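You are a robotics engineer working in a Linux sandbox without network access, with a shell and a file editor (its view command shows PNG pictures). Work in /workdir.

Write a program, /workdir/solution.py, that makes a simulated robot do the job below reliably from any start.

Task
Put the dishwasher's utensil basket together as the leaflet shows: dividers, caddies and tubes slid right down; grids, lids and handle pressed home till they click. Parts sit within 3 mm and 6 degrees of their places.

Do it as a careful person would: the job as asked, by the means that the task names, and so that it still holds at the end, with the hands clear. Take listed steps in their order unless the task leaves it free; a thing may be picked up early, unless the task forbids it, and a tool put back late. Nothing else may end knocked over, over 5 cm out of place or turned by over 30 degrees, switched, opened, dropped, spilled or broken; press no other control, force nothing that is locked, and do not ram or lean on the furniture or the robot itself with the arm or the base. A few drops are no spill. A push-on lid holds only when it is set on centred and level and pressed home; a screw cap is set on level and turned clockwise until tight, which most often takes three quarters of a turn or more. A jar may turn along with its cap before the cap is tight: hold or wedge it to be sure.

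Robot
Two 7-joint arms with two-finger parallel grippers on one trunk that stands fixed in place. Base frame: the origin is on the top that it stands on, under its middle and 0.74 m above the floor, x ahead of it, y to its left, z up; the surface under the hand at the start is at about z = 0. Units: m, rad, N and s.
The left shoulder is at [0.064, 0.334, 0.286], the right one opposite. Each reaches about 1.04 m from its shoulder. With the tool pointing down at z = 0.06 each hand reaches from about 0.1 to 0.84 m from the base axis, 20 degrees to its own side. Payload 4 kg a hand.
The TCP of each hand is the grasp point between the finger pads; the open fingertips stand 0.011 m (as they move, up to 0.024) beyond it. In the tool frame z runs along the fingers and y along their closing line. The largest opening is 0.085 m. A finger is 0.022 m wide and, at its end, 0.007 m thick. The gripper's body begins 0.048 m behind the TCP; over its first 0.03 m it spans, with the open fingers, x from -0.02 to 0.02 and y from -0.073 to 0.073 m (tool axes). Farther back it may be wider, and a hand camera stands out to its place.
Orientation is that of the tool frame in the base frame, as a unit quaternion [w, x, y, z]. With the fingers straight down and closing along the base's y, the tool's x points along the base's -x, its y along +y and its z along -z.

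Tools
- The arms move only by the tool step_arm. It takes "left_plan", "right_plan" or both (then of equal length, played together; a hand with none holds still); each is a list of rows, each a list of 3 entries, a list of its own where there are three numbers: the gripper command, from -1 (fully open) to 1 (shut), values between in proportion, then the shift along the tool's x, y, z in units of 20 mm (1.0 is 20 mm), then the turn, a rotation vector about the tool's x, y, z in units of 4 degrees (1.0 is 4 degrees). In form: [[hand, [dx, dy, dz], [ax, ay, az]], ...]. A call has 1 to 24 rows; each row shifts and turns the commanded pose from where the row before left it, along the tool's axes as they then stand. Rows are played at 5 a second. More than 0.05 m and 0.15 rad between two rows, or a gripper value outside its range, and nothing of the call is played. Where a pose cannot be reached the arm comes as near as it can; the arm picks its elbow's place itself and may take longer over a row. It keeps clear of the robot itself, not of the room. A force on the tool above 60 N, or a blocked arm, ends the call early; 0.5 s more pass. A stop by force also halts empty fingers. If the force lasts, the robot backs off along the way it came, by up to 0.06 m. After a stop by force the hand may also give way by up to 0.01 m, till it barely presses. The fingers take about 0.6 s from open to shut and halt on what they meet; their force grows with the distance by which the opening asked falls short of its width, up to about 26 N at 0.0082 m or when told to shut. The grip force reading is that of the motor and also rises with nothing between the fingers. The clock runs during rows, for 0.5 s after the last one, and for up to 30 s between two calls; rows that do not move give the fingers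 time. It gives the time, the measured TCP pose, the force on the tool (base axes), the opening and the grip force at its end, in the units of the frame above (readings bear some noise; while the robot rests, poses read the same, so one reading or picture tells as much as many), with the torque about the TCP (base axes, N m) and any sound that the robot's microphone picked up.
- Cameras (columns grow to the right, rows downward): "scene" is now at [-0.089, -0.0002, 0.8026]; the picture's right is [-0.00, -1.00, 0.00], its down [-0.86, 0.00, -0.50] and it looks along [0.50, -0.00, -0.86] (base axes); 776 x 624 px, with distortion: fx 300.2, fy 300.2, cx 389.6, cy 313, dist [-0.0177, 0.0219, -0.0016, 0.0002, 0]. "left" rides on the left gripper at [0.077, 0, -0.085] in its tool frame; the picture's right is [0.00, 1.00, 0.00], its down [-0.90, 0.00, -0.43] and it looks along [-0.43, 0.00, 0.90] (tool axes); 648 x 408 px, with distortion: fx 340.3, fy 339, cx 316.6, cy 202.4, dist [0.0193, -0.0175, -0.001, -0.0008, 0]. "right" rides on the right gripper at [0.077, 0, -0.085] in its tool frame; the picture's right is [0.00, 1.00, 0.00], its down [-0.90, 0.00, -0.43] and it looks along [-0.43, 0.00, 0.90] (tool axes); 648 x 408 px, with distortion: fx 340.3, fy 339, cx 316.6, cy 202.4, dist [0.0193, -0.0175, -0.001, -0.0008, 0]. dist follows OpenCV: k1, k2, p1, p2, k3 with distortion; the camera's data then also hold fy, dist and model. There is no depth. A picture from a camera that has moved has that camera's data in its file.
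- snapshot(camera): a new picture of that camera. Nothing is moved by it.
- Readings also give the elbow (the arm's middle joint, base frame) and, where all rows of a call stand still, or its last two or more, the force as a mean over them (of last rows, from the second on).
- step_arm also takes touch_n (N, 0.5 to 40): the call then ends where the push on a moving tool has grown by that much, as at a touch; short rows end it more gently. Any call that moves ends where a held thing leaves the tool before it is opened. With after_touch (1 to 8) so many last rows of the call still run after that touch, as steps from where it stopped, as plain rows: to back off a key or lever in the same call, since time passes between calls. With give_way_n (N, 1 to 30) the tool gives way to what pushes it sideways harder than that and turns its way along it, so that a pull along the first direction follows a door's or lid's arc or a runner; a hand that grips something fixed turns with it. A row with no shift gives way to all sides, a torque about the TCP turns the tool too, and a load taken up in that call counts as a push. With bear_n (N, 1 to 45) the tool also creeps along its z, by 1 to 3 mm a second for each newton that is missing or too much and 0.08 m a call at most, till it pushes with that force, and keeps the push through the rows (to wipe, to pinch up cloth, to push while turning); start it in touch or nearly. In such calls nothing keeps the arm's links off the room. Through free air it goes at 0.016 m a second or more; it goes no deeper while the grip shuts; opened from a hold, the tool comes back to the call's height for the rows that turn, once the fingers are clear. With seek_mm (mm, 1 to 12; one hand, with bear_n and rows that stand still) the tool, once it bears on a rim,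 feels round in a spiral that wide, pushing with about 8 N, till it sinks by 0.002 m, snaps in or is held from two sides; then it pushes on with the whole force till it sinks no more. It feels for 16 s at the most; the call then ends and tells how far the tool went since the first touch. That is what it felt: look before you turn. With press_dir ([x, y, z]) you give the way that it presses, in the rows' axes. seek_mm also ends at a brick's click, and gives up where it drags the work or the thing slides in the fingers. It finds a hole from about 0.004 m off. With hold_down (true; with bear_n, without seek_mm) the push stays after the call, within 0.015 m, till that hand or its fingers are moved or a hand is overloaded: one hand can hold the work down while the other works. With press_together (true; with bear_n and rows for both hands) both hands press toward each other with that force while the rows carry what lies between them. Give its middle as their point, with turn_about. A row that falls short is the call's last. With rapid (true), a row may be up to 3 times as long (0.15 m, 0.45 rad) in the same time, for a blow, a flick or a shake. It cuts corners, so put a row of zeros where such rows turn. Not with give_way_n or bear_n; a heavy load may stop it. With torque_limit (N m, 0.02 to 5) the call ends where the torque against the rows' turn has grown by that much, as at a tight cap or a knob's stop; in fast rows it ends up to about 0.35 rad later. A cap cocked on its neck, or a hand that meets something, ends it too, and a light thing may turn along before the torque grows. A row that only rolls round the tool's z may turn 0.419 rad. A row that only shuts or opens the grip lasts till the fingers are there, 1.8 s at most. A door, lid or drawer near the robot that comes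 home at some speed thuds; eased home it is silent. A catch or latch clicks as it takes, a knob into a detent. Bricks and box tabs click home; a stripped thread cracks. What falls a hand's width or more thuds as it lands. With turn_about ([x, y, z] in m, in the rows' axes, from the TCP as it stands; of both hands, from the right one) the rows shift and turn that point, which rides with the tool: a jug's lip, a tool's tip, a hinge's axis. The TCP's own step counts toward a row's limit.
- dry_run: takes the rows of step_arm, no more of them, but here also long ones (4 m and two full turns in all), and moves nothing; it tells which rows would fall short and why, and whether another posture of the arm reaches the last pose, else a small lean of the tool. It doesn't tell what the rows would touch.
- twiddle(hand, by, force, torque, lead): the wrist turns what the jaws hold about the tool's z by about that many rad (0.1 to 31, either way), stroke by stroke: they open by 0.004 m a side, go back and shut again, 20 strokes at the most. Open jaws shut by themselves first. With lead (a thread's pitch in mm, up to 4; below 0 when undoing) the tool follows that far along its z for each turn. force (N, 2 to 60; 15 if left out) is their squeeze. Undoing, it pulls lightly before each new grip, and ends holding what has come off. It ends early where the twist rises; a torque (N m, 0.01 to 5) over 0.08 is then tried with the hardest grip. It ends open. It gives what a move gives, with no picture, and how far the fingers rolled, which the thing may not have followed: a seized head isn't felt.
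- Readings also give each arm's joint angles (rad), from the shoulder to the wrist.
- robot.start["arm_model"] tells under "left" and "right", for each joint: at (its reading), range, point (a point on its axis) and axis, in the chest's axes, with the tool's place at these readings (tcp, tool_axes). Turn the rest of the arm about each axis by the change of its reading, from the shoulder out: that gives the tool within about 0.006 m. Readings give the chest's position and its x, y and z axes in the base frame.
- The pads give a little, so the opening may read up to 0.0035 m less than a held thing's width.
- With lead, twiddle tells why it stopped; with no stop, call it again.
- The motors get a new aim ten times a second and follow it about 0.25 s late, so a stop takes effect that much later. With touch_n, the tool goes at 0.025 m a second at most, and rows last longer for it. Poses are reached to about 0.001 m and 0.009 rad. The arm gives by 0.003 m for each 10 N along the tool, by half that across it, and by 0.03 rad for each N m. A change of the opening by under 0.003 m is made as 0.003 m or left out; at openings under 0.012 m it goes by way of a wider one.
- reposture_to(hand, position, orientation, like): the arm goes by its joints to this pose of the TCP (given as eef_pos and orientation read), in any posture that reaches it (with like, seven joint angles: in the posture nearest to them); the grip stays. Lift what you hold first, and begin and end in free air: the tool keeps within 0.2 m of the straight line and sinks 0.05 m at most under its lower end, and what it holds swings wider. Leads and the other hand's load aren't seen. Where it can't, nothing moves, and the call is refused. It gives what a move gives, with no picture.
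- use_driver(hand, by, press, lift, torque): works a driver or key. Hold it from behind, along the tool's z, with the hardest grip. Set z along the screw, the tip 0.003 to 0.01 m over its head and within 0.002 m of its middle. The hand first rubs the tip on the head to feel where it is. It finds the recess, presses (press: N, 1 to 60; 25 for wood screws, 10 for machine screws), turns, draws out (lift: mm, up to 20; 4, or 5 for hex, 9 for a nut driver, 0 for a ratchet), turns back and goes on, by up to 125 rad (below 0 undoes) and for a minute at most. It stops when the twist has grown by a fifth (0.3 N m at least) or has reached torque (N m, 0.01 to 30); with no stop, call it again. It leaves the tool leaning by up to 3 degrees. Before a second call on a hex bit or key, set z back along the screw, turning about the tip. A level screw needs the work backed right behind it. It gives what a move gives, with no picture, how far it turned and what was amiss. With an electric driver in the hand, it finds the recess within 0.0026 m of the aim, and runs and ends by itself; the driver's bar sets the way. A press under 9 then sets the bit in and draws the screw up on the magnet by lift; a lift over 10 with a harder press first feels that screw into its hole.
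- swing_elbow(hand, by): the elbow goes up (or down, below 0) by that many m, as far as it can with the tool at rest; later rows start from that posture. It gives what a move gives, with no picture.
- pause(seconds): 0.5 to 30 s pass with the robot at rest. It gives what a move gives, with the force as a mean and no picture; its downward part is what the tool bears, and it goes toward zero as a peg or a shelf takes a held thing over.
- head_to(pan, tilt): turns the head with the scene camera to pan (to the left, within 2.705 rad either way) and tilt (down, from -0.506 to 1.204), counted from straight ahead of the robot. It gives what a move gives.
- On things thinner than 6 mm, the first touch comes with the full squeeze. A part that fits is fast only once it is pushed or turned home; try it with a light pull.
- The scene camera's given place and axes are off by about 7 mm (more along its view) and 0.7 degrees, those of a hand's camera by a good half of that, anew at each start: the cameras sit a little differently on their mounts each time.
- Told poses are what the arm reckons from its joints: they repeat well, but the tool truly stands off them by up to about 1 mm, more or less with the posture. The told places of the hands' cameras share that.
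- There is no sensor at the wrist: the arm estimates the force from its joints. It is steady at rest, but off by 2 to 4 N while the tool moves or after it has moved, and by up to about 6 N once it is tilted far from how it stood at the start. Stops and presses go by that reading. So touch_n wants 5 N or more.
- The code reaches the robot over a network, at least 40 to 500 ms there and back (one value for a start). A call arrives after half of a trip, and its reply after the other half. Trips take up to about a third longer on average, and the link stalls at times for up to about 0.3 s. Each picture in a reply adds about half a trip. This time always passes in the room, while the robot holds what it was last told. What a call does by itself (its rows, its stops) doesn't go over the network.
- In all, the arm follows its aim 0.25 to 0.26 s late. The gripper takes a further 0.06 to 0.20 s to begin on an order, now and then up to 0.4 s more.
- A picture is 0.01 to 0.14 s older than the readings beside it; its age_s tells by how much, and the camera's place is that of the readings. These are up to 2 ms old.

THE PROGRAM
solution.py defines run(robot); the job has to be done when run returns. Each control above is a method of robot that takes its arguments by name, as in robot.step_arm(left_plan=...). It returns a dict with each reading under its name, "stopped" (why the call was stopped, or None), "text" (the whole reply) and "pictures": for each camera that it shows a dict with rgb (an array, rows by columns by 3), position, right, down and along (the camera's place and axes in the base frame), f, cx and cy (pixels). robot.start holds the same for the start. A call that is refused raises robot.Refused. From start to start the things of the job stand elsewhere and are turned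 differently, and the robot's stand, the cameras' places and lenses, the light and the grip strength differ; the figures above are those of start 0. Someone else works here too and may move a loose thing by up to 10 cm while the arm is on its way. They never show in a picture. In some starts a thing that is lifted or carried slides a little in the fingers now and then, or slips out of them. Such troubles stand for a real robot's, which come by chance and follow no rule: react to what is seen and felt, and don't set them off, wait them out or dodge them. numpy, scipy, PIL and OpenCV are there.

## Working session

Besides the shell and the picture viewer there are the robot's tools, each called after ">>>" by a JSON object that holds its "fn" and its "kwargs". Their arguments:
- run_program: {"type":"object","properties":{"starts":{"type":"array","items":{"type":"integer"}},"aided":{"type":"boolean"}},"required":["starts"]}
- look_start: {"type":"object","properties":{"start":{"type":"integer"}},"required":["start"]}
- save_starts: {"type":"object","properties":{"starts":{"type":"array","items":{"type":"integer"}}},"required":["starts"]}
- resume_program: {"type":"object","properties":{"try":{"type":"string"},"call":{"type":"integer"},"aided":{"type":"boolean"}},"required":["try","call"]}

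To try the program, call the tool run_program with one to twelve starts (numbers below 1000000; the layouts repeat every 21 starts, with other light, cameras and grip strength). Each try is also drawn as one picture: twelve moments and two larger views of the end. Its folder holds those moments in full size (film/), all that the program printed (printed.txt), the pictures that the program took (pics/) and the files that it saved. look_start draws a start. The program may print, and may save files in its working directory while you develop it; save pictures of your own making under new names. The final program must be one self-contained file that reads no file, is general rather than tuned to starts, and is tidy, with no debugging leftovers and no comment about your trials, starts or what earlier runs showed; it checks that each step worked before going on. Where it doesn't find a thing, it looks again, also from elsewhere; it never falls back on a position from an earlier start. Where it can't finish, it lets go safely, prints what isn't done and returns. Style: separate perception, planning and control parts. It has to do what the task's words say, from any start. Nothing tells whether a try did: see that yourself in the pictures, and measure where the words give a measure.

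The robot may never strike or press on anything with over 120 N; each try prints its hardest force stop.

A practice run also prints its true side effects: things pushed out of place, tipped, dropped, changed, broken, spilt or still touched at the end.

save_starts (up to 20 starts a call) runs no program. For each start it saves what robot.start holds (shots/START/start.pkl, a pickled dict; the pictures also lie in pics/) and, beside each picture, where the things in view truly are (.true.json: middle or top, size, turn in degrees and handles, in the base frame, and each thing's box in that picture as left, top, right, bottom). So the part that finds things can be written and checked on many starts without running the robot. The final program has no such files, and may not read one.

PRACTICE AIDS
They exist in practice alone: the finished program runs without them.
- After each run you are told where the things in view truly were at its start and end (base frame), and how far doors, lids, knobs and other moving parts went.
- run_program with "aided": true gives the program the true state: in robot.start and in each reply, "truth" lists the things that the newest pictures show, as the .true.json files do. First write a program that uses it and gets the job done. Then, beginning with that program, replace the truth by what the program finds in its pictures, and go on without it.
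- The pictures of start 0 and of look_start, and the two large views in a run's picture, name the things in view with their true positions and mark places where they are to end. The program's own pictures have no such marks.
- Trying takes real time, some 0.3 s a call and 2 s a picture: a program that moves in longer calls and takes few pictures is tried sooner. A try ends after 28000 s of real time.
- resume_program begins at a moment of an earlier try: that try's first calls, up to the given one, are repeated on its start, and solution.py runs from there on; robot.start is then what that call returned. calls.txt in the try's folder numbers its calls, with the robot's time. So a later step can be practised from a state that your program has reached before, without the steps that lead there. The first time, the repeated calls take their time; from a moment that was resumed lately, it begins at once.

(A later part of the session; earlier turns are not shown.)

View /tmp/o.png

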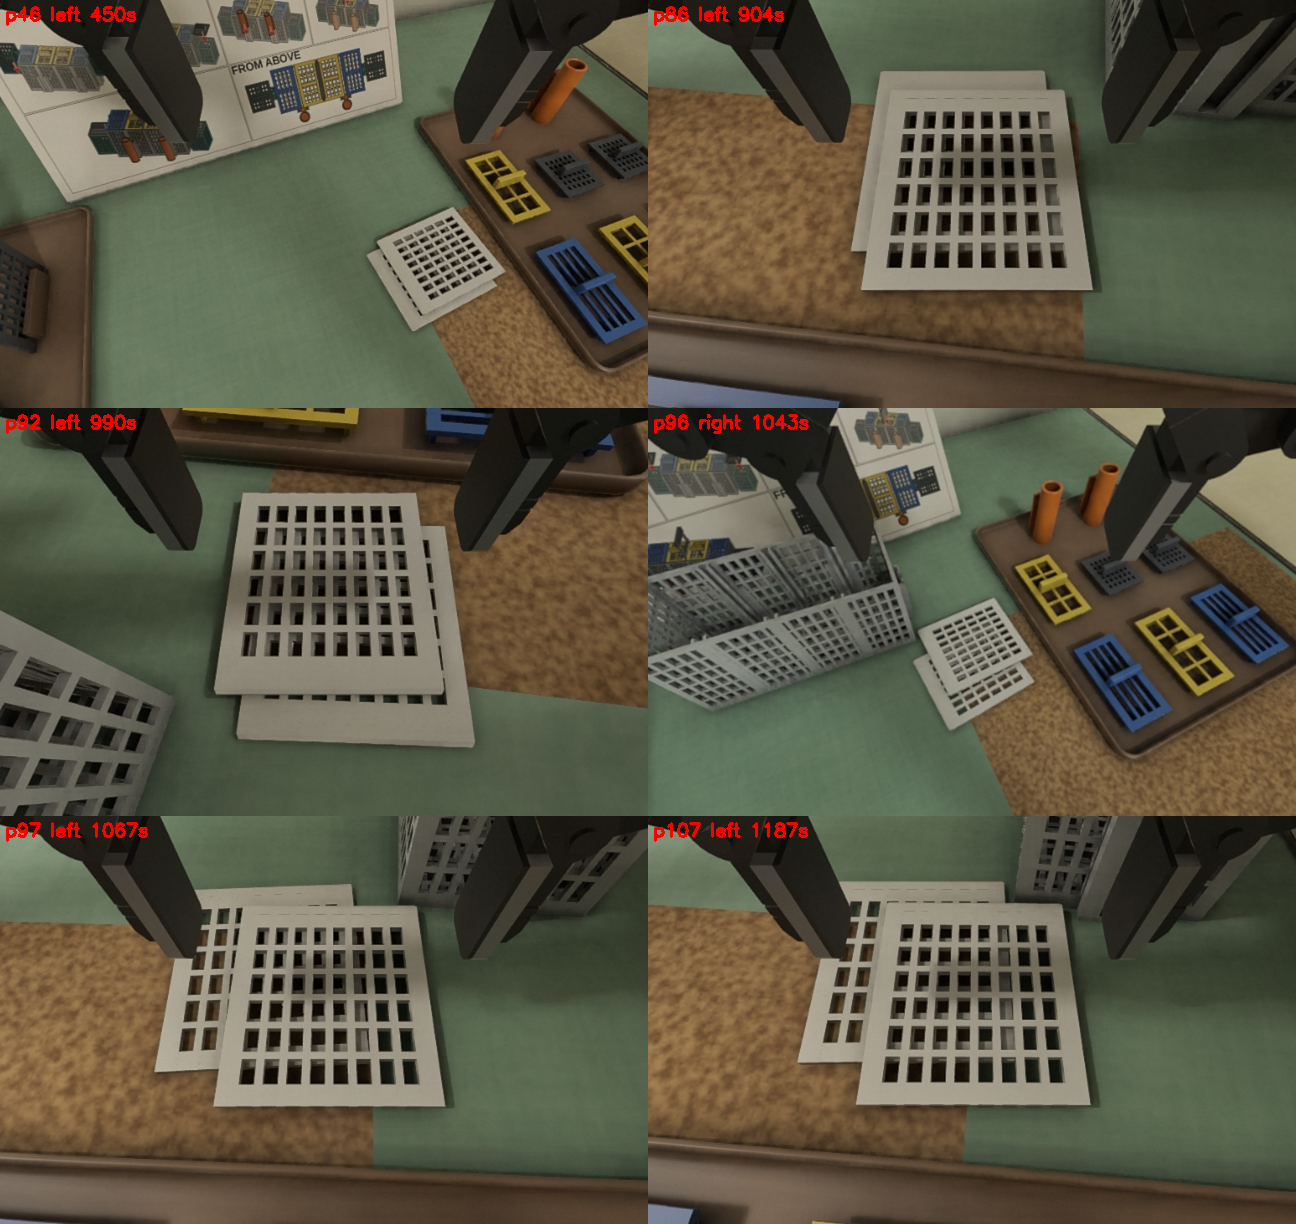

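```bash
cd /workdir/dev && cat src/h_ways.py src/f_world.py
```

```text
from g_routes import *  #DEV


# ======================================================================
# Planning: how a part gets to its seat
# ======================================================================

MEETING_PLACE = np.array([0.36, 0.0, 0.27])
POURING_LEAN, POURING_ANGLE = 50, 145      # degrees, of the hand on the basket and of the basket


@dataclass
class Pick:
    arm: object
    part: Body
    grip: Grip
    cost: float


@dataclass
class Placing:
    """Where a held part goes next: into a seat, into the other hand or, with neither, onto the table."""
    goal: np.ndarray        # in the frame of the seat's host, or else in the base frame
    cost: float
    seat: Seat = None
    taking: Grip = None


def cheapest(options):
    return min((option for option in options if option and option.cost < np.inf),
               key=lambda option: option.cost, default=None)


def approach(pose, grip):
    """Poses of the tool on its way off a thing at this pose, with the grip opened."""
    away = unit(pose[:3, :3] @ grip.retreat)
    poses = [frame(away * distance) @ pose @ grip.pose for distance in (0 if grip.seating else 3.5 * MM, 0.03, 0.07)]
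    return [*poses, shift(z=0.06) @ poses[-1]]


class Planner:
    def __init__(self, world, space):
        self.world, self.space = world, space
        self.failed = []        # poses of the tool at which something went wrong

    def failures_at(self, tool, reach=8 * MM, turned=8 * DEG):
        gaps = [gap_between(tool, pose) for pose in self.failed]
        return sum(distance < reach and angle < turned for distance, angle in gaps)

    def picks(self, part, grips):
        """The ways to take hold of the part with these grips."""
        itself = [Solid(part.pose, part.shape.hull, 0.3 * MM)]
        around = [TABLE, *self.space.thing_solids([part])]
        obstacles = {arm: self.space.obstacles(arm, [part], parked=True) for arm in self.space.arms}
        for grip in grips:
            poses = approach(part.pose, grip)
            if not (clear([Solid(poses[0], finger_boxes(grip.width))], around)
                    and clear((Solid(pose, hand_boxes(grip.opening)) for pose in poses), itself)):
                continue
            ways = []
            for arm in self.space.arms:
                across = 1.5 * (part.middle[1] * arm.kinematics.shoulder[1] < -0.03)
                effort = self.space.effort(arm, poses, obstacles[arm], grip.opening)
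                ways += [Pick(arm, part, grip, grip.cost + across + effort)] if effort < np.inf else []
            yield from sorted(ways, key=lambda way: way.cost)

    def direct_pick(self, part, seats):
        """The best way to take the part straight to one of the seats, or None."""
        ways = []
        for pick in self.picks(part, seating_grips(part.shape)):
            if not ways or pick.cost < cheapest(ways).cost:
                seating = self.seating(pick.arm, part, pick.grip, seats)
                setbacks = 3 * self.failures_at(part.pose @ pick.grip.pose)
                ways += [replace(pick, cost=pick.cost + seating.cost + setbacks)] if seating else []
        return cheapest(ways)

    def best_pick(self, parts, seats):
        """A pick that leads to a seat, at once or by a second grip; failing that, one that moves a part."""
        direct, fallback = cheapest(self.direct_pick(part, seats) for part in parts), None
        if direct:
            return direct
        for part in sorted(parts, key=is_upright):
            grips = [grip for grip in pinches(part) if not self.failures_at(part.pose @ grip.pose)]
            fallback = fallback or next(self.picks(part, grips), None)
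            useful = (grip for grip in grips if self.stands_up(part, grip) or any(self.takings(part, grip)))
            for pick in islice(self.picks(part, useful), 30):
                if self.onward(pick.arm, part, pick.grip, seats):
                    return pick
        return fallback

    def onward(self, arm, part, grip, seats):
        """What brings a part that is held like this nearer to a seat, or None."""
        return (self.seating(arm, part, grip, seats) or self.stopover(arm, part, grip, seats)
                or self.handover(arm, part, grip, seats))

    def seating(self, arm, part, grip, seats):
        if not grip.seating:
            return None
        obstacles, ways = self.space.obstacles(arm, [part], parked=True), []
        loose = self.space.thing_solids([part, *self.world.assembly])
        for seat, way in product(seats, HANDLING[part.shape].turns):
            goal = seat.pose @ way
            pose = self.world.host(seat).pose @ goal
            if not clear([Solid(pose, part.shape.bounds + [0 * UP, UP])], loose, -4 * MM):
                continue
            effort = self.space.effort(arm, approach(pose, grip), obstacles, grip.width + 10 * MM)
            camera_outward = part.shape is LID and (goal @ grip.pose)[0, 0] > 0
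            failures = self.failures_at(pose @ grip.pose)
            ways += [Placing(goal, effort + 2 * camera_outward + 3 * failures, seat)] if failures < 2 else []
        return cheapest(ways)

    @staticmethod
    def stands_up(part, grip):
        """Whether the part can be stood on the table from this grip."""
        return not HANDLING[part.shape].plate and Solid(grip.pose, hand_boxes(grip.opening)).low[2] > 1 * MM

    def stopover(self, arm, part, grip, seats):
        """Where to stand the part so that it can be taken straight to a seat from there, or None."""
        if not self.stands_up(part, grip):
            return None
        obstacles, start = self.space.obstacles(arm, [part], parked=True), part.pose
        for spot in self.space.open_spots([part]):
            ways = []
            for yaw in range(0, 360, 45):
                part.pose = goal = frame(spot) @ turn(z=yaw * DEG)
                effort = self.space.effort(arm, approach(goal, grip), obstacles, grip.opening)
                if effort < np.inf and clear([Solid(goal, part.shape.bounds)], self.space.thing_solids([part]), 8 * MM):
                    pick = self.direct_pick(part, seats)
                    ways += [Placing(goal, effort + pick.cost)] if pick else []
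            part.pose = start
            if ways:
                return cheapest(ways)
        return None

    @staticmethod
    def takings(part, grip):
        """The seating grips that a second hand can take while the first one has this grip."""
        first = [Solid(grip.backed(share), hand_boxes(opening))
                 for share, opening in ((0, grip.width), (0, grip.opening), (0.5, grip.opening))]
        return (taking for taking in seating_grips(part.shape)[:10]
                if clear([Solid(taking.backed(share), hand_boxes(taking.opening)) for share in (0, 0.5)], first, 8 * MM))

    def handover(self, arm, part, grip, seats):
        """Where in the air the other hand can take the part over and go on to a seat, or None."""
        taker = self.space.other(arm)
        takings = (taking for taking in self.takings(part, grip) if self.seating(taker, part, taking, seats))
        obstacles = {each: self.space.obstacles(each, [part], parked=True) for each in (arm, taker)}
        across = unit(taker.kinematics.shoulder - arm.kinematics.shoulder)
        ways = []
        for taking, axes in product(islice(takings, 2), Rotation.random(1500, 0).as_matrix()):
            giving_way, taking_way = axes @ grip.pose[:3, 2], axes @ taking.pose[:3, 2]
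            if max(giving_way[2], taking_way[2]) > 0.15 or unit(giving_way - taking_way) @ across < 0.75:
                continue
            goal = frame(MEETING_PLACE, axes) @ frame(-part.shape.middle)
            paths = {arm: [goal @ grip.backed(share) for share in (0, 2)],
                     taker: [goal @ taking.backed(share) for share in (0, 1, 2)]}
            effort = sum(self.space.effort(each, paths[each], obstacles[each], WIDEST) for each in paths)
            if effort < np.inf:
                giving, coming = (arm_solids(each, each.kinematics.solve(paths[each][0]), WIDEST) for each in paths)
                if clear(giving[:2], coming, 40 * MM) and clear(coming[:2], giving, 40 * MM):
                    ways.append(Placing(goal, taking.cost + effort + giving_way[2] + taking_way[2], taking=taking))
        return cheapest(ways)

    def laying(self, arm, part, grip):
        """Where to lay the held part down in the open, as flat as the hand allows; or None."""
        obstacles = self.space.obstacles(arm, [part], parked=True)
        roll = 50 * DEG * (HANDLING[part.shape].plate and grip.width < 20 * MM)
        tilt = frame(axes=(turn(x=roll) @ DOWN @ inverse(grip.pose))[:3, :3])
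        rest = resting(part.shape, np.eye(4) if self.stands_up(part, grip) and grip.seating else tilt)
        rest = shift(z=max(0.0, -Solid(rest @ grip.pose, hand_boxes(grip.width)).low[2])) @ rest
        for spot in self.space.open_spots([part]):
            goals = [frame(spot) @ turn(z=yaw * DEG) @ rest for yaw in range(0, 360, 30)]
            way = cheapest(Placing(goal, self.space.effort(arm, approach(goal, grip), obstacles, grip.opening))
                           for goal in goals
                           if clear([Solid(goal, part.shape.bounds)], self.space.thing_solids([part])))
            if way:
                return way.goal
        return None

    def dragging(self, part):
        """A pick with shut fingers that drags a part into the open, and the shift to make; or None."""
        others = [Solid(solid.pose, solid.boxes) for solid in (*self.space.thing_solids([part]), MAST)]
        moves = []
        for direction in (rotation((0, 0, angle))[:, 0] for angle in np.radians(range(0, 360, 15))):
            steps = (direction * length for length in np.arange(10, 160, 10) * MM)
            moves += takewhile(lambda move: clear([Solid(frame(move + 3 * MM * UP) @ part.pose, part.shape.hull)], others), steps)
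        if not moves:
            return None
        move = moves[self.space.openness(part.middle * (1, 1, 0) + moves, others).argmax()]
        grips = []
        for lean, yaw in product((0, 20, -20, 40, -40), range(0, 360, 45)):
            tool = frame(part.middle) @ turn(z=yaw * DEG) @ turn(y=lean * DEG) @ DOWN @ shift(z=-fingertip(0))
            while separation(tool, finger_boxes(20 * MM), part.pose, part.shape.bounds[None]) < 1 * MM:
                tool = shift(z=2 * MM) @ tool
            grips.append(Grip(inverse(part.pose) @ tool, 0.0, part.pose[2, :3] * 50 * MM, abs(lean) / 20))
        for pick in self.picks(part, [grip for grip in grips if not self.failures_at(part.pose @ grip.pose)]):
            if self.can_shift(pick, frame(move) @ part.pose, [part]):
                return pick, move
        return None

    def can_shift(self, pick, goal, without):
        obstacles = self.space.obstacles(pick.arm, without, parked=True)
        return self.space.effort(pick.arm, approach(goal, pick.grip), obstacles, pick.grip.opening) < 2

    def basket_spots(self, near, in_the_way):
        """Poses of the basket, the nearest first, clear of these solids and with room for what will hang on it."""
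        world = self.world
        early = {*INNER_PARTS, *(seat.shape for seat in world.next_seats())}
        others = self.space.thing_solids([*world.assembly, *(part for shape in early for part in world.loose(shape))])
        taken = [(inverse(world.basket.pose) @ body.pose, body.shape.bounds) for body in world.assembly]
        needed = []
        for seat in world.seats:
            if HANDLING[seat.shape].railed and not seat.part:
                grip = seating_grips(seat.shape)[0]
                needed += [(seat.pose, seat.shape.bounds), (seat.pose @ grip.pose, hand_boxes(grip.opening))]
        moves = [(*offset[:2], yaw * DEG) for offset in lattice_of(5 * MM, 0.12, 0.09, 0) for yaw in (0, 8, -8, 16, -16)]
        moves.sort(key=lambda move: np.hypot(*move[:2]) + 0.12 * abs(move[2]))
        for extra, (x, y, yaw) in [(1.5 * MM, moves[0]), *product((7 * MM, 2 * MM), moves)]:
            pose = shift(x, y) @ near @ turn(z=yaw) if x or y or yaw else near
            if all(clear((Solid(pose @ place, boxes) for place, boxes in room), obstacles, extra)
                   for room, obstacles in ((taken, in_the_way), (needed, others))):
                yield pose

    def basket_slide(self, in_the_way):
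        """A pick with which to slide the basket to where it has room, and that pose; None if it may stay."""
        basket, assembly = self.world.basket, self.world.assembly
        if next(self.basket_spots(basket.pose, in_the_way), basket.pose) is basket.pose:
            return None
        goal = next(self.basket_spots(basket.pose, in_the_way + self.space.thing_solids(assembly)), None)
        grips = [grip for grip in pinches(basket, leans=[0])
                 if abs(grip.pose[1, 1]) > 0.9 and not self.failures_at(basket.pose @ grip.pose, 25 * MM, np.pi)]
        return next(((pick, goal) for pick in self.picks(basket, grips)
                     if goal is not None and self.can_shift(pick, goal, assembly)), None)

    def basket_return(self, arm, place):
        """Where to stand the held basket: at that place, unless something lies there now."""
        pick, spots = Pick(arm, arm.load, arm.grip, 0.0), self.basket_spots(place, self.space.thing_solids())
        return next((pose for pose in islice(spots, 200) if self.can_shift(pick, pose, [])), place)

    def pouring(self):
        """A pick of the basket, a spot on the table and the tool's poses that tip it out there; or None."""
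        basket = self.world.basket
        grips = [grip for grip in pinches(basket, leans=(POURING_LEAN, -POURING_LEAN))
                 if abs(grip.pose[1, 1]) > 0.9 and not self.failures_at(basket.pose @ grip.pose, 35 * MM, np.pi)]
        picks, spots = list(islice(self.picks(basket, grips), 24)), self.space.open_spots([basket])
        others = [*self.space.thing_solids([basket]), MAST, *map(base_solid, self.space.arms)]
        for height, pick in product((25 * MM, 60 * MM, 100 * MM), picks):
            obstacles, ways = self.space.obstacles(pick.arm, [basket], parked=True), []
            for spot, yaw in product(spots, range(0, 360, 20)):
                poses = pouring_poses(frame(spot + UP * height) @ turn(z=yaw * DEG), np.sign(pick.grip.pose[0, 2]))
                if clear((Solid(pose, basket.shape.bounds) for pose in poses[::-1]), others, 10 * MM):
                    tools = [pose @ pick.grip.pose for pose in poses]
                    ways.append((self.space.effort(pick.arm, tools, obstacles, pick.grip.width), spot, tools))
            effort, spot, tools = min(ways, key=lambda way: way[0], default=(np.inf, None, None))
            if effort < np.inf:
                return pick, spot, tools
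        return None


def pouring_poses(spot, end):
    """Poses that tip the basket over its end (1 or -1) towards the spot's x, and then draw it off."""
    lip, poses = np.array([end * BASKET.bounds[1, 0], 0, BASKET.bounds[1, 2]]), []
    for angle in np.radians(np.linspace(POURING_LEAN, POURING_ANGLE, 8)):
        tipped = turn(y=angle) @ turn(z=np.pi * (end < 0)) @ frame(-lip)
        height = np.interp(angle, (POURING_LEAN * DEG, np.pi / 2), (80 * MM, 0))
        poses.append(spot @ shift(z=height - Solid(tipped, BASKET.bounds).low[2]) @ tipped)
    return [*poses, poses[-1] @ shift(z=-90 * MM)]
from e_kinematics import *  #DEV


# ======================================================================
# Planning: what the leaflet asks for
# ======================================================================

HALF_TURN = turn(z=np.pi)


@dataclass(frozen=True)
class Handling:
    """How one kind of part is held and put in; lengths in its own frame."""
    width: float            # between the pads
    depth: float            # height of the fingertips
    mouth: float            # height above its seat at which it enters
    key: tuple              # the point that has to meet the mouth
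    plate: bool = False     # goes into slots; held by its faces
    railed: bool = False    # goes into a channel; only one way round
    clicks: bool = False

    @property
    def turns(self):
        return [np.eye(4)] if self.railed else [np.eye(4), HALF_TURN]


COVER = Handling(6 * MM, 12 * MM, 8 * MM, (0, 0, 0), clicks=True)
HANDLING = {
    DIVIDER: Handling(3 * MM, 64 * MM, 96 * MM, (0, 41.5 * MM, 0), plate=True),
    HANDLE: Handling(10 * MM, 126 * MM, 96 * MM, (0, 41.5 * MM, 0), plate=True, clicks=True),
    CADDY: Handling(56 * MM, 45 * MM, 56 * MM, (-30.7 * MM, 0, 6 * MM), railed=True),
    TUBE: Handling(24 * MM, 60 * MM, 56 * MM, (-17.7 * MM, 0, 6 * MM), railed=True),
    SPOON_GRID: COVER, FORK_GRID: COVER, LID: COVER,
}
INNER_PARTS = (DIVIDER, SPOON_GRID, FORK_GRID)      # these go in while the basket is still open and bare


@dataclass(eq=False)
class Seat:
    """A part's place in the basket or, if `on` is given, on the part in that seat."""
    shape: Shape
    pose: np.ndarray
    on: "Seat" = None
    part: Body = None
    clicked: bool = False


def leaflet_seats():
    """All seats, in the order of the leaflet's steps."""
    def pair(shape, x, y, z, mirrored=False, yaw=0.0):
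        return [Seat(shape, shift(side * x * MM, y * MM, z * MM) @ turn(z=yaw + np.pi * (mirrored and side < 0)))
                for side in (1, -1)]

    caddies = pair(CADDY, 134.7, 0, 0, mirrored=True)
    return [*pair(DIVIDER, 52, 0, 4), *pair(SPOON_GRID, 26, 0, 92), *pair(FORK_GRID, 78, 0, 92), *caddies,
            *(Seat(LID, shift(z=62 * MM), caddy) for caddy in caddies),
            *pair(TUBE, 52, -65.3, 0, yaw=-np.pi / 2), Seat(HANDLE, shift(z=4 * MM))]


class World:
    """What is known to stand on the table."""

    def __init__(self):
        self.seats = leaflet_seats()
        self.basket, self.things = None, []

    @property
    def assembly(self):
        return [self.basket, *(seat.part for seat in self.seats if seat.part in self.things)]

    def next_seats(self):
        """The empty seats of the first step that isn't done."""
        empty = [seat for seat in self.seats if not seat.part]
        return [seat for seat in empty if seat.shape is empty[0].shape]

    def loose(self, shape):
        return [body for body in self.things if body.shape is shape and body not in self.assembly]

    def missing(self, shape):
        wanted = {LEAFLET: 1, TRAY: 2}.get(shape) or sum(seat.shape is shape and not seat.part for seat in self.seats)
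        return max(0, wanted - len(self.loose(shape)))

    def is_astray(self, part):
        """Whether a loose part lies in the basket or on it."""
        over = BASKET.bounds + [0 * UP, 50 * MM * UP]
        return box_distance(apply(inverse(self.basket.pose), part.middle[None]), over[None])[0] < 0

    def host(self, seat):
        return seat.on.part if seat.on else self.basket

    def offset(self, seat, part):
        """How far the part's middle stands from its place in the seat, as a twist in the seat's frame."""
        middle = frame(part.shape.middle)
        relative = inverse(self.host(seat).pose @ seat.pose) @ part.pose
        return min((twist_between(middle, relative @ way @ middle) for way in HANDLING[part.shape].turns),
                   key=lambda twist: np.linalg.norm(twist[3:]))

    def is_home(self, seat, part):
        offset = self.offset(seat, part)
        return np.linalg.norm(offset[:2]) < 3 * MM and np.linalg.norm(offset[3:]) < 6 * DEG and offset[2] < 2.5 * MM

    def lodges_in(self, seat, part):
        """Whether the part seems to have entered the seat, however far."""
        offset = self.offset(seat, part)
        askew = np.arccos(np.clip(part.pose[2, 2], -1, 1)) if part.shape is TUBE else np.linalg.norm(offset[3:])
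        entered = offset[2] < max(HANDLING[part.shape].mouth - 15 * MM, 12 * MM)
        return np.linalg.norm(offset[:2]) < 5 * MM and askew < 8 * DEG and entered

    def fill(self, seat, part):
        """Notes the part as seated; one that has no play becomes a piece of its host."""
        seat.part, host = part, self.host(seat)
        if not HANDLING[seat.shape].railed:
            host.shape = host.shape.joined(seat.shape, seat.pose)
            self.things.remove(part)

    def empty_divider_seats(self):
        """Counts the dividers as missing, since only their weight held them in."""
        pieces, self.basket.shape = self.basket.shape.pieces, BASKET
        for shape, pose in pieces:
            if shape is not DIVIDER:
                self.basket.shape = self.basket.shape.joined(shape, pose)
        for seat in self.seats:
            if seat.shape is DIVIDER:
                seat.part = None

    def put(self, body, pose):
        """Gives a body a new pose; what hangs on the basket goes along with that."""
        motion = pose @ inverse(body.pose)
        for each in self.assembly if body is self.basket else [body]:
            each.pose = motion @ each.pose


# ======================================================================
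# Planning: grips
# ======================================================================

WIDEST = 85 * MM


@dataclass(eq=False)
class Grip:
    """A way to hold a thing, in the thing's frame."""
    pose: np.ndarray        # of the tool
    width: float            # between the pads
    retreat: np.ndarray     # the shift that takes the open fingers well clear of the thing
    cost: float
    seating: bool = False   # whether the part can be put into its seat like this

    @property
    def opening(self):
        return min(self.width + 20 * MM, WIDEST)

    def backed(self, share=1.0):
        return frame(share * self.retreat) @ self.pose

    def slid_to(self, pose):
        """The grip after the thing has moved in the fingers."""
        distance, angle = gap_between(self.pose, pose)
        return replace(self, pose=pose, seating=self.seating and distance < 20 * MM and angle < 25 * DEG)


def seating_grips(shape):
    """Grips from above, upright first and then leaning about the closing line."""
    handling, grips = HANDLING[shape], []
    retreat = UP * (shape.bounds[1, 2] - handling.depth + 30 * MM)
    for lean, way in product(np.radians([0, 12, -12, 22, -22, 31, -31, 39, -39]), handling.turns):
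        depth = handling.depth + (11 * MM * abs(np.sin(lean)) if handling is COVER else 0)
        pose = way @ shift(z=depth) @ turn(z=-np.pi / 2 * handling.plate) @ turn(y=lean) @ DOWN
        grips.append(Grip(pose @ shift(z=-fingertip(handling.width)), handling.width, retreat,
                          abs(lean) / (12 * DEG), seating=True))
    return grips


def pinch_sites(shape):
    """Middle, closing line and width wherever two opposite faces fit between the pads."""
    for point, normal in zip(*box_faces(shape.hull, 20 * MM)):
        enter, leave = ray_spans(point, -normal[None], shape.hull)
        widths = leave[(enter < leave) & (leave > 2 * MM) & (leave < WIDEST - 1.5 * MM) & (normal.sum() > 0)]
        for width in np.unique(widths.astype(float).round(5)):
            if box_distance(point - normal[None] * (width + 0.2 * MM), shape.hull)[0] > 0:
                yield point - normal * width / 2, normal, width


def pinches(body, leans=(0, 20, -20, 40, -40)):
    """Grips on the body as it lies, leaning by these degrees from the steepest; the best first."""
    shape, down, grips = body.shape, -body.pose[2, :3], []
    for middle, closing, width in pinch_sites(shape):
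        steepest = down - closing * (down @ closing)
        if np.linalg.norm(steepest) < 0.35:
            continue
        lever = np.linalg.norm(np.cross(middle - shape.middle, closing))
        tight = width > WIDEST - 5 * MM
        for lean, side, beyond in product(np.radians([0] if tight else leans), (1, -1), (12 * MM, 1.5 * MM)):
            ahead = rotation(closing * lean) @ unit(steepest)
            axes = np.column_stack([np.cross(side * closing, ahead), side * closing, ahead])
            pose = frame(middle, axes) @ shift(z=beyond - fingertip(width))
            if separation(pose, hand_boxes(width + 2 * MM), np.eye(4), shape.hull) > 0:
                depth = beyond + ((middle - corners_of(shape.bounds)) @ ahead).max()
                cost = (lever / (25 * MM) + np.arccos(np.clip(ahead @ down, -1, 1)) / (20 * DEG)
                        + 1.5 * (beyond < 5 * MM) + 1.5 * tight)
                grips.append(Grip(pose, width, -ahead * min(depth + 30 * MM, 70 * MM), cost))
    return sorted(grips, key=lambda grip: grip.cost)
```

```bash
cd /workdir/dev && cat src/i_arm.py src/j_scout.py; ./lg.sh 031 9 170 | sed -n '/1042.7/,/1198.0/p'
```

```text
from h_ways import *  #DEV


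# ======================================================================
# Control: one arm
# ======================================================================

TOUCH = 8.0


class Trouble(Exception):
    """A step didn't work at this place; the job looks there and tries anew."""

    def __init__(self, text, place=None):
        super().__init__(text)
        self.place = place


class Arm:
    def __init__(self, robot, readings, name):
        self.robot, self.readings, self.name = robot, readings, name
        chest = frame(readings["chest position"], np.transpose(readings["chest axes"]))
        self.kinematics = Kinematics(readings["arm_model"][name], chest)
        self.load, self.grip = None, None       # the body in the fingers, and how it is held
        self.command, self.clicked = -1.0, False
        self.mount, self.camera = np.eye(4), np.eye(4)
        told = self.picture().told
        self.aim, self.camera = self.pose, inverse(self.pose) @ told

    def read(self, key):
        return np.array(self.readings[f"{self.name}_{key}"])

    @property
    def pose(self):
        return frame(self.read("eef_pos"), Rotation.from_quat(np.roll(self.read("orientation"), -1)).as_matrix())

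    @property
    def joints(self):
        return self.read("joint angles")

    @property
    def opening(self):
        return float(self.read("opening"))

    @property
    def held(self):
        """The load's pose in the tool frame."""
        return inverse(self.grip.pose)

    def has_between_pads(self, width):
        return max(0.4 * width, width - 6 * MM) < self.opening < width + 3 * MM

    def call(self, control, **arguments):
        """Runs one of the robot's controls; tells why it stopped short, or None."""
        reply = getattr(self.robot, control)(**arguments)
        self.readings.update(reply)
        self.clicked |= any(sound in str(reply.get("heard")) for sound in ("snap", "click"))
        note_reply(self, control, arguments, reply)  #LOG
        if reply["stopped"]:
            self.aim = self.pose
        if self.load:
            self.load.pose = self.pose @ self.held
            if self.opening < self.grip.width and not self.has_between_pads(self.grip.width):
                lost, self.load = self.load, None
                raise Slipped(lost)
        return reply["stopped"]

    def play(self, rows, **options):
        return self.call("step_arm", **{f"{self.name}_plan": rows}, **options)

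    def move(self, *goals, stride=25 * MM, **options):
        """Goes straight from goal to goal; tells why it stopped short, or None."""
        poses = [self.aim]
        for goal in goals:
            start = poses[-1]
            distance, angle = gap_between(start, goal)
            count = int(max(distance, angle * 0.2) / stride - 1e-6) + 1
            poses += [blend(start, goal, (k + 1) / count) for k in range(count)]
        steps = [inverse(before) @ after for before, after in zip(poses, poses[1:])]
        rows = [[self.command, (step[:3, 3] / 0.02).tolist(), (rotation_vector(step) / (4 * DEG)).tolist()]
                for step in steps]
        for first in range(0, len(rows), 24):
            self.aim = poses[min(first + 24, len(rows))]
            stopped = self.play(rows[first:first + 24], **options)
            if stopped:
                return stopped
        return None

    def feel(self, *goals, stride=5 * MM, touch=TOUCH):
        """Like move, but slowly and only up to a touch."""
        return self.move(*goals, stride=stride, touch_n=touch)

    def rise(self, height, **options):
        return self.move(shift(z=height) @ self.aim, **options)

    def swing(self, joints, goal):
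        """Goes by the joints to the goal; tells why it stopped short, or None."""
        orientation = np.roll(Rotation.from_matrix(goal[:3, :3]).as_quat(), 1)
        start, self.aim = self.aim, goal
        try:
            return self.call("reposture_to", hand=self.name, position=goal[:3, 3].tolist(),
                             orientation=orientation.tolist(), like=joints.tolist())
        except self.robot.Refused as refusal:
            note("refused", refusal)  #LOG
            self.aim = start
            return str(refusal)

    def set_fingers(self, opening):
        command = float(np.clip(1 - 2 * opening / WIDEST, -1, 1))
        if command != self.command:
            self.command = command
            self.play([[command, [0, 0, 0], [0, 0, 0]]] * 3)

    def press(self, limit):
        """Pushes down, from a touch, till a click or that force, and eases off again; gives the lowest pose."""
        start, depth = self.aim, 0.0
        while not self.clicked and abs(self.read("ft_force")[2]) < limit and depth < 24 * MM:
            depth += 2 * MM
            self.rise(-2 * MM, stride=1 * MM)
        lowest = self.pose
        self.move(shift(z=2 * MM) @ start, stride=4 * MM)
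        return lowest

    def picture(self):
        self.call("pause", seconds=0.5)
        reply = self.robot.snapshot(camera=self.name)
        view = View(reply["pictures"][self.name], self.mount)
        view.tool = view.told @ inverse(self.camera)
        note_picture(self, reply, view)  #LOG
        return view


class Slipped(Trouble):
    def __init__(self, body):
        super().__init__(f"the {body.shape.name} slipped out of the fingers", body.middle * (1, 1, 0))
        self.body = body


# ======================================================================
# Control: getting about
# ======================================================================

class Pilot:
    def __init__(self, space):
        self.space = space

    def travel(self, arm, goal):
        """Takes the hand up, across and down to the goal."""
        distance, angle = gap_between(arm.aim, goal)
        if not (distance < 0.05 and angle < 0.25 and self.space.goes_straight(arm, goal)):
            self.swing_to(arm, self.space.raised(arm, goal))
        for _ in range(2):
            if np.allclose(arm.aim, goal) or not arm.feel(goal, touch=10.0):
                break
        distance, angle = gap_between(arm.pose, goal)
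        if distance > 5 * MM or angle > 3 * DEG:
            arm.rise(20 * MM)
            raise Trouble(f"the {arm.name} hand was held up on its way", goal[:3, 3])

    def swing_to(self, arm, goal):
        lifted = self.space.raised(arm, arm.aim, arm.joints)
        if lifted is not arm.aim:
            arm.move(lifted)
        for pieces in (1, 2, 5):
            route = self.space.route(arm, goal)
            note_route(arm, route)  #LOG
            if route is None:
                break
            route = [joints for ends in zip([arm.joints, *route], route) for joints in np.linspace(*ends, pieces + 1)[1:]]
            poses = [*(arm.kinematics.forward(joints)[0] for joints in route[:-1]), goal]
            if not any(map(arm.swing, route, poses)):
                return
        raise Trouble(f"the {arm.name} arm finds no way to its goal")

    def park(self, arm):
        if gap_between(arm.aim, park_pose(arm))[0] > 0.01:
            self.travel(arm, park_pose(arm))

    def make_way_for(self, arm):
        """Parks the other arm; if this one hems that in, this one first."""
        other = self.space.other(arm)
        try:
            self.park(other)
        except Slipped:
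            raise
        except Trouble:
            self.park(arm)
            self.park(other)

    def picture(self, arm):
        """A picture from where the hand is, with the robot's own parts marked as hiding."""
        view, other = arm.picture(), self.space.other(arm)
        view.blinds = [(view.tool, finger_boxes(arm.opening)), (other.pose, hand_boxes(other.opening))]
        for each in self.space.arms:
            base = base_solid(each)
            view.blinds += [*each.kinematics.links(each.joints), (base.pose, base.boxes)]
        return view

    def picture_from(self, arm, pose):
        self.travel(arm, pose)
        return self.picture(arm)
from i_arm import *  #DEV


# ======================================================================
# Control: finding out where things are
# ======================================================================

WORK_AREA = np.array([[0.0, -0.62], [0.6, 0.8]])
SURVEY = {"left": ((0.62, -90), (0.40, -90), (0.18, -90), (0.36, 90)),
          "right": ((-0.46, 90), (-0.24, 90), (-0.02, 90), (-0.15, -90))}
PARTS = (CADDY, TUBE, SPOON_GRID, FORK_GRID, LID, DIVIDER, HANDLE)


class Scout:
    def __init__(self, world, space, pilot):
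        self.world, self.space, self.pilot = world, space, pilot
        self.azimuth = 0.0

    def sweep(self, x):
        """Pictures of the whole table, by hand."""
        views = {}
        for arm in self.space.arms:
            self.pilot.make_way_for(arm)
            arm.set_fingers(WIDEST)
            poses = [shift(x, y, 0.32) @ turn(z=yaw * DEG) @ DOWN for y, yaw in SURVEY[arm.name]]
            views[arm] = [self.pilot.picture_from(arm, pose) for pose in poses
                          if self.space.reachable(arm, pose, self.space.obstacles(arm))]
        return views

    def first_look(self):
        for x in (0.34, 0.42, 0.28):
            views = self.sweep(x)
            found = find(sum(views.values(), []), BASKET, [], WORK_AREA, 1, spread=STANDING, view_spread=UNCALIBRATED)
            if found:
                break
        else:
            raise Trouble("the basket is nowhere to be seen")
        self.world.basket, self.world.things = found[0], found
        close = [view for arm in self.space.arms[::-1] for view in self.calibrate_camera(arm, views[arm])]
        turn_basket_right(close, self.world.basket)
        note("basket", MATCH)  #LOG
        self.take_stock(sum(views.values(), close), WORK_AREA)
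        self.space.unknown = []

    def calibrate_camera(self, arm, earlier):
        """Finds the error of the camera's mount from views of the basket, and gives those views."""
        self.pilot.make_way_for(arm)
        basket = self.world.basket
        front = heading(basket.pose) + np.pi / 2 * np.sign(np.sin(heading(basket.pose)))
        for farther in (0, 0.03, 0.06):
            poses = [self.space.viewpoint(arm, basket.middle, front + turned * DEG, elevation * DEG, distance + farther)
                     for turned, elevation, distance in ((0, 48, 0.33), (90, 58, 0.3), (180, 82, 0.27), (270, 58, 0.3))]
            views = self.pictures_from(arm, [pose for pose in poses if pose is not None])
            mount = calibrate(views, basket) if len(views) > 2 else None
            note("mount", arm.name, len(views), mount is not None and tw(np.eye(4), mount))  #LOG
            if mount is not None:
                arm.mount = mount
                for view in earlier:
                    view.pose = view.told @ mount
                return views
        raise Trouble(f"the {arm.name} camera doesn't make out the basket")

    def views_of(self, point, count=4):
        """Pictures of a place from several sides, which are not the same as last time."""
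        self.azimuth += 35 * DEG
        sides = [(self.azimuth + turned * DEG, elevation * DEG) for elevation in (62, 78)
                 for turned in (0, 180, 90, 270, 45, 225, 135, 315)]
        plans = {}
        for arm in [arm for arm in self.space.arms if not arm.load]:
            obstacles = self.space.obstacles(arm, parked=True)
            poses = (look_pose(arm, point, *side, 0.33) for side in sides)
            plans[arm] = list(islice((pose for pose in poses if self.space.reachable(arm, pose, obstacles)), count))
        arm = max(plans, key=lambda arm: len(plans[arm]) - abs(np.linalg.norm(point - arm.kinematics.shoulder) - 0.5))
        if not plans[arm]:
            raise Trouble("no camera gets near enough to the place")
        self.pilot.make_way_for(arm)
        arm.set_fingers(WIDEST)
        return self.pictures_from(arm, plans[arm])

    def pictures_from(self, arm, poses):
        return [self.pilot.picture_from(arm, pose) for pose in sorted(poses, key=lambda pose: arm.kinematics.solve(pose)[6])]

    def take_stock(self, views, area):
        """Adds the things that stand in the area and are not known yet."""
        things = self.world.things
        if self.world.missing(LEAFLET):
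            things += find(views, LEAFLET, things, area + ((0.3, 0), (0.2, 0)), 1, LEAFLET_LEAN, range(-40, 41, 5))
        for shape in (*PARTS[:4], TRAY, *PARTS[4:]):
            trays = self.world.loose(TRAY) if HANDLING.get(shape, COVER).plate else []
            for where in [*(area_around(tray.middle, 0.16) for tray in trays), area]:
                if self.world.missing(shape):
                    things += find(views, shape, things, where, self.world.missing(shape))
        note_world(self.world)  #LOG

    def recheck(self, views):
        """Follows the known things that these views show; forgets those that are gone or have to be found anew."""
        world = self.world
        held = [arm.load for arm in self.space.arms]
        if world.basket not in held and agreement(views, world.basket, world.things)[1] > 300:
            self.follow_basket(views)
        for body in [body for shape in (*PARTS, TRAY) for body in world.loose(shape) if body not in held]:
            seeing = best_views(views, body, world.things, 3)
            if seeing and share_in_sight(seeing, body, world.things) > 0.6:
                seen, merit = follow(seeing, body, world.things, STILL if is_upright(body) else LYING)
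                note("  recheck", body.shape.name, round(merit, 2), tw(body.pose, seen.pose))  #LOG
                if merit > (LIKELY if is_upright(body) else SURE):
                    body.pose = seen.pose
                elif body.shape is not TRAY:
                    world.things.remove(body)

    def follow_basket(self, views):
        world, basket = self.world, self.world.basket
        world.put(basket, levelled(basket.pose))
        others = [body for body in world.things if body not in world.assembly]
        body, merit = follow(views, basket, others, STANDING)
        if merit < SURE:
            poses = [basket.pose @ turn(z=yaw * DEG) for yaw in range(-45, 46, 5)]
            farther, farther_merit = locate(views, basket.shape, poses, 0.11, others, spread=STANDING)
            if farther_merit > merit + CLEARLY:
                body, merit = farther, farther_merit
        note("  follow basket", round(merit, 2), tw(basket.pose, body.pose), off_truth(body))  #LOG
        if merit > LIKELY:
            world.put(basket, body.pose)

    def add_missing(self, views, area):
        """Looks for the parts that are not accounted for, however they may lie."""
        world = self.world
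        if world.missing(DIVIDER):
            world.things += find_by_holes(views, world.things, area, world.missing(DIVIDER))
        for seat in world.next_seats():
            if world.missing(seat.shape):
                world.things += find_seated(views, seat.shape, world.host(seat).pose @ seat.pose, world.things)
        for shape in PARTS:
            if world.missing(shape):
                world.things += find_tumbled(views, shape, world.things, area, world.missing(shape))
        note_world(self.world)  #LOG

    def look_around(self, place):
        """Brings what is known about a place up to date."""
        views = self.views_of(np.array([*place[:2], 0.03]))
        self.recheck(views)
        self.add_missing(views, area_around(place, 0.2))

    def search_table(self, x):
        views = sum(self.sweep(x).values(), [])
        self.recheck(views)
        self.add_missing(views, WORK_AREA)
        self.take_stock(views, WORK_AREA)
1042.7 c399 p96 follow basket 0.74 [0 0 -0.1 0 0 0] truth[0.4, 1.1, -0.1, 0.2] tilt 0
1042.7 c399 p96 recheck caddy 0.68 [-0.1 -0.2 -0.1 -0.3 -0.1 0.3]
1042.7 c399 p96 recheck tube 0.76 [-0.4 0.2 0 0 0.2 -1]
1042.7 c399 p96 recheck tube 0.59 [-0.2 -0.1 -0.2 -0.1 0 0.2]
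1042.7 c399 p96 recheck spoon grid 0.85 [0 -0.1 0.2 -0.1 -0.2 -0.1]
1042.7 c399 p96 recheck spoon grid 0.74 [-0.3 -0.3 -0.3 0 0 -0.2]
1042.7 c399 p96 recheck fork grid 0.66 [0 0.3 -0.3 0.1 0.2 -0.1]
1042.7 c399 p96 recheck fork grid 0.79 [-0.3 -0.1 0 -0.3 0.2 -0.1]
1042.7 c399 p96 recheck caddy lid 0.77 [-0.3 -0.2 -0.2 -0.1 0.3 -0.1]
1042.7 c399 p96 recheck tray 0.61 [0.6 -0.7 -0.4 -0.1 0.3 0.1]
1042.7 c399 p96 by holes 0.85 [0.347 0.009 0.006] 0 truth[-0.2, 0.9, 1.4, 48.2] tilt 90
1042.7 c399 p96 by holes 0.9 [0.318 0.024 0.002] 0 truth[-0.1, 0.6, 0.3, -48.3] tilt 90
1042.7 c399 p96 world basket(432,163,50|87) leaflet(603,153,133|3) caddy(290,519,39|-23) caddy(301,418,39|130) tube(456,-139,43|179) tube(456,-219,43|-180) spoon grid(370
1042.7 c399 p96 == divider left from [0.347 0.009 0.006] PINCH83 lean 0 cost 3.0
1066.8 c405 p97 see divider 0.81 [0 0.1 -1.8 -1 -0.3 -0.2] truth[-0.4, 1.0, 0.5, -38.7] tilt 90
1078.8 c410 p97 stopped step_arm stopped in row 3 (left hand): the held thing left the tool; the commanded pose is now the measured one [-2.6 -1.3 6.6]
1078.8 c410 p97 gripped 0.0729 [3.3 -1.3 2.9 0 -0.6 0]
1078.8 c410 p97 missed 0.0729 [3.3 -1.3 2.9 0 -0.6 0]
1082.5 c412 p97 TROUBLE the fingers didn't close on the divider
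1112.7 c425 p101 follow basket 0.77 [-0.1 0.2 0 0 0 -0.1] truth[0.2, 1.3, -0.0, 0.2] tilt 0
1112.7 c425 p101 recheck tube 0.81 [-0.1 -0.5 0 -0.1 -0.2 0]
1112.7 c425 p101 recheck tube 0.75 [-0.1 -0.8 -0.2 -0.1 -0.1 0.1]
1112.7 c425 p101 recheck spoon grid 0.85 [-0.8 0.1 -0.4 -0.2 0.1 -0.1]
1112.7 c425 p101 recheck spoon grid 0.72 [-0.8 0.6 0 0 -0.2 -0.2]
1112.7 c425 p101 recheck fork grid 0.71 [-1.2 1.3 -0.3 -0.4 -0.2 0.2]
1112.7 c425 p101 recheck fork grid 0.8 [-0.4 0.5 0.3 0.2 -0.2 0]
1112.7 c425 p101 recheck caddy lid 0.74 [-0.7 0 -0.1 0.1 -0.2 -0.2]
1112.7 c425 p101 recheck caddy lid 0.74 [-1.1 -0.1 -0.3 0.1 0.1 -0.1]
1112.7 c425 p101 recheck divider 0.69 [-2.8 -1.8 0.5 1 -1.5 2.4]
1112.7 c425 p101 world basket(432,163,50|87) leaflet(603,153,133|3) caddy(290,519,39|-23) caddy(301,418,39|130) tube(456,-139,44|179) tube(456,-220,43|-180) spoon grid(36
1112.7 c425 p101 drag left [0.346 0.007 0.005] [-0.145 0.039 0] 0.0
1128.0 c430 p102 see divider 0.74 [17.8 1.5 -0.2 0 1.5 0] truth[-0.4, 0.9, -0.0, 89.0] tilt 90
1128.0 c430 p102 TROUBLE the divider isn't as it was
1161.5 c444 p106 follow basket 0.74 [0.3 0 -0.1 0 0 0.1] truth[0.5, 1.3, -0.1, 0.2] tilt 0
1161.5 c444 p106 recheck tube 0.76 [0.9 0 -0.1 0 -0.2 0.8]
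1161.5 c444 p106 recheck tube 0.67 [0.3 0.2 0 0 0.3 -1]
1161.5 c444 p106 recheck spoon grid 0.78 [0.6 -0.2 -0.3 0 0.1 0]
1161.5 c444 p106 recheck spoon grid 0.77 [0.8 -0.3 0.1 -0.2 0.1 0.5]
1161.5 c444 p106 recheck fork grid 0.81 [0.5 -0.2 0.1 -0.2 0 0.1]
1161.5 c444 p106 recheck caddy lid 0.74 [1.2 -0.2 -0.3 -0.1 0.2 0.2]
1161.5 c444 p106 recheck caddy lid 0.72 [0.9 -0.1 -0.1 -0.3 0.3 -0.1]
1161.5 c444 p106 recheck divider 0.85 [0.3 -0.4 0.5 -0.2 -0.3 0.1]
1161.5 c444 p106 recheck divider 0.86 [18.1 -0.1 0.4 0 -0.3 0.1]
1161.5 c444 p106 recheck tray 0.59 [2.2 -0.5 -1.2 -0.1 0.2 -0.1]
1161.5 c444 p106 world basket(432,163,50|87) leaflet(603,153,133|3) caddy(290,519,39|-23) caddy(301,418,39|130) tube(457,-139,43|180) tube(457,-220,43|179) spoon grid(370
1161.5 c444 p106 == divider left from [0.364 0.009 0.006] PINCH83 lean 0 cost 3.0
1186.6 c450 p107 see divider 0.83 [-0.5 0.4 -0.9 -0.8 0.1 -0.2] truth[-0.7, 0.9, 0.4, -14.1] tilt 90
1198.0 c455 p107 gripped 0.0717 [3.1 -1.4 2.9 0 -0.4 0.1]
```

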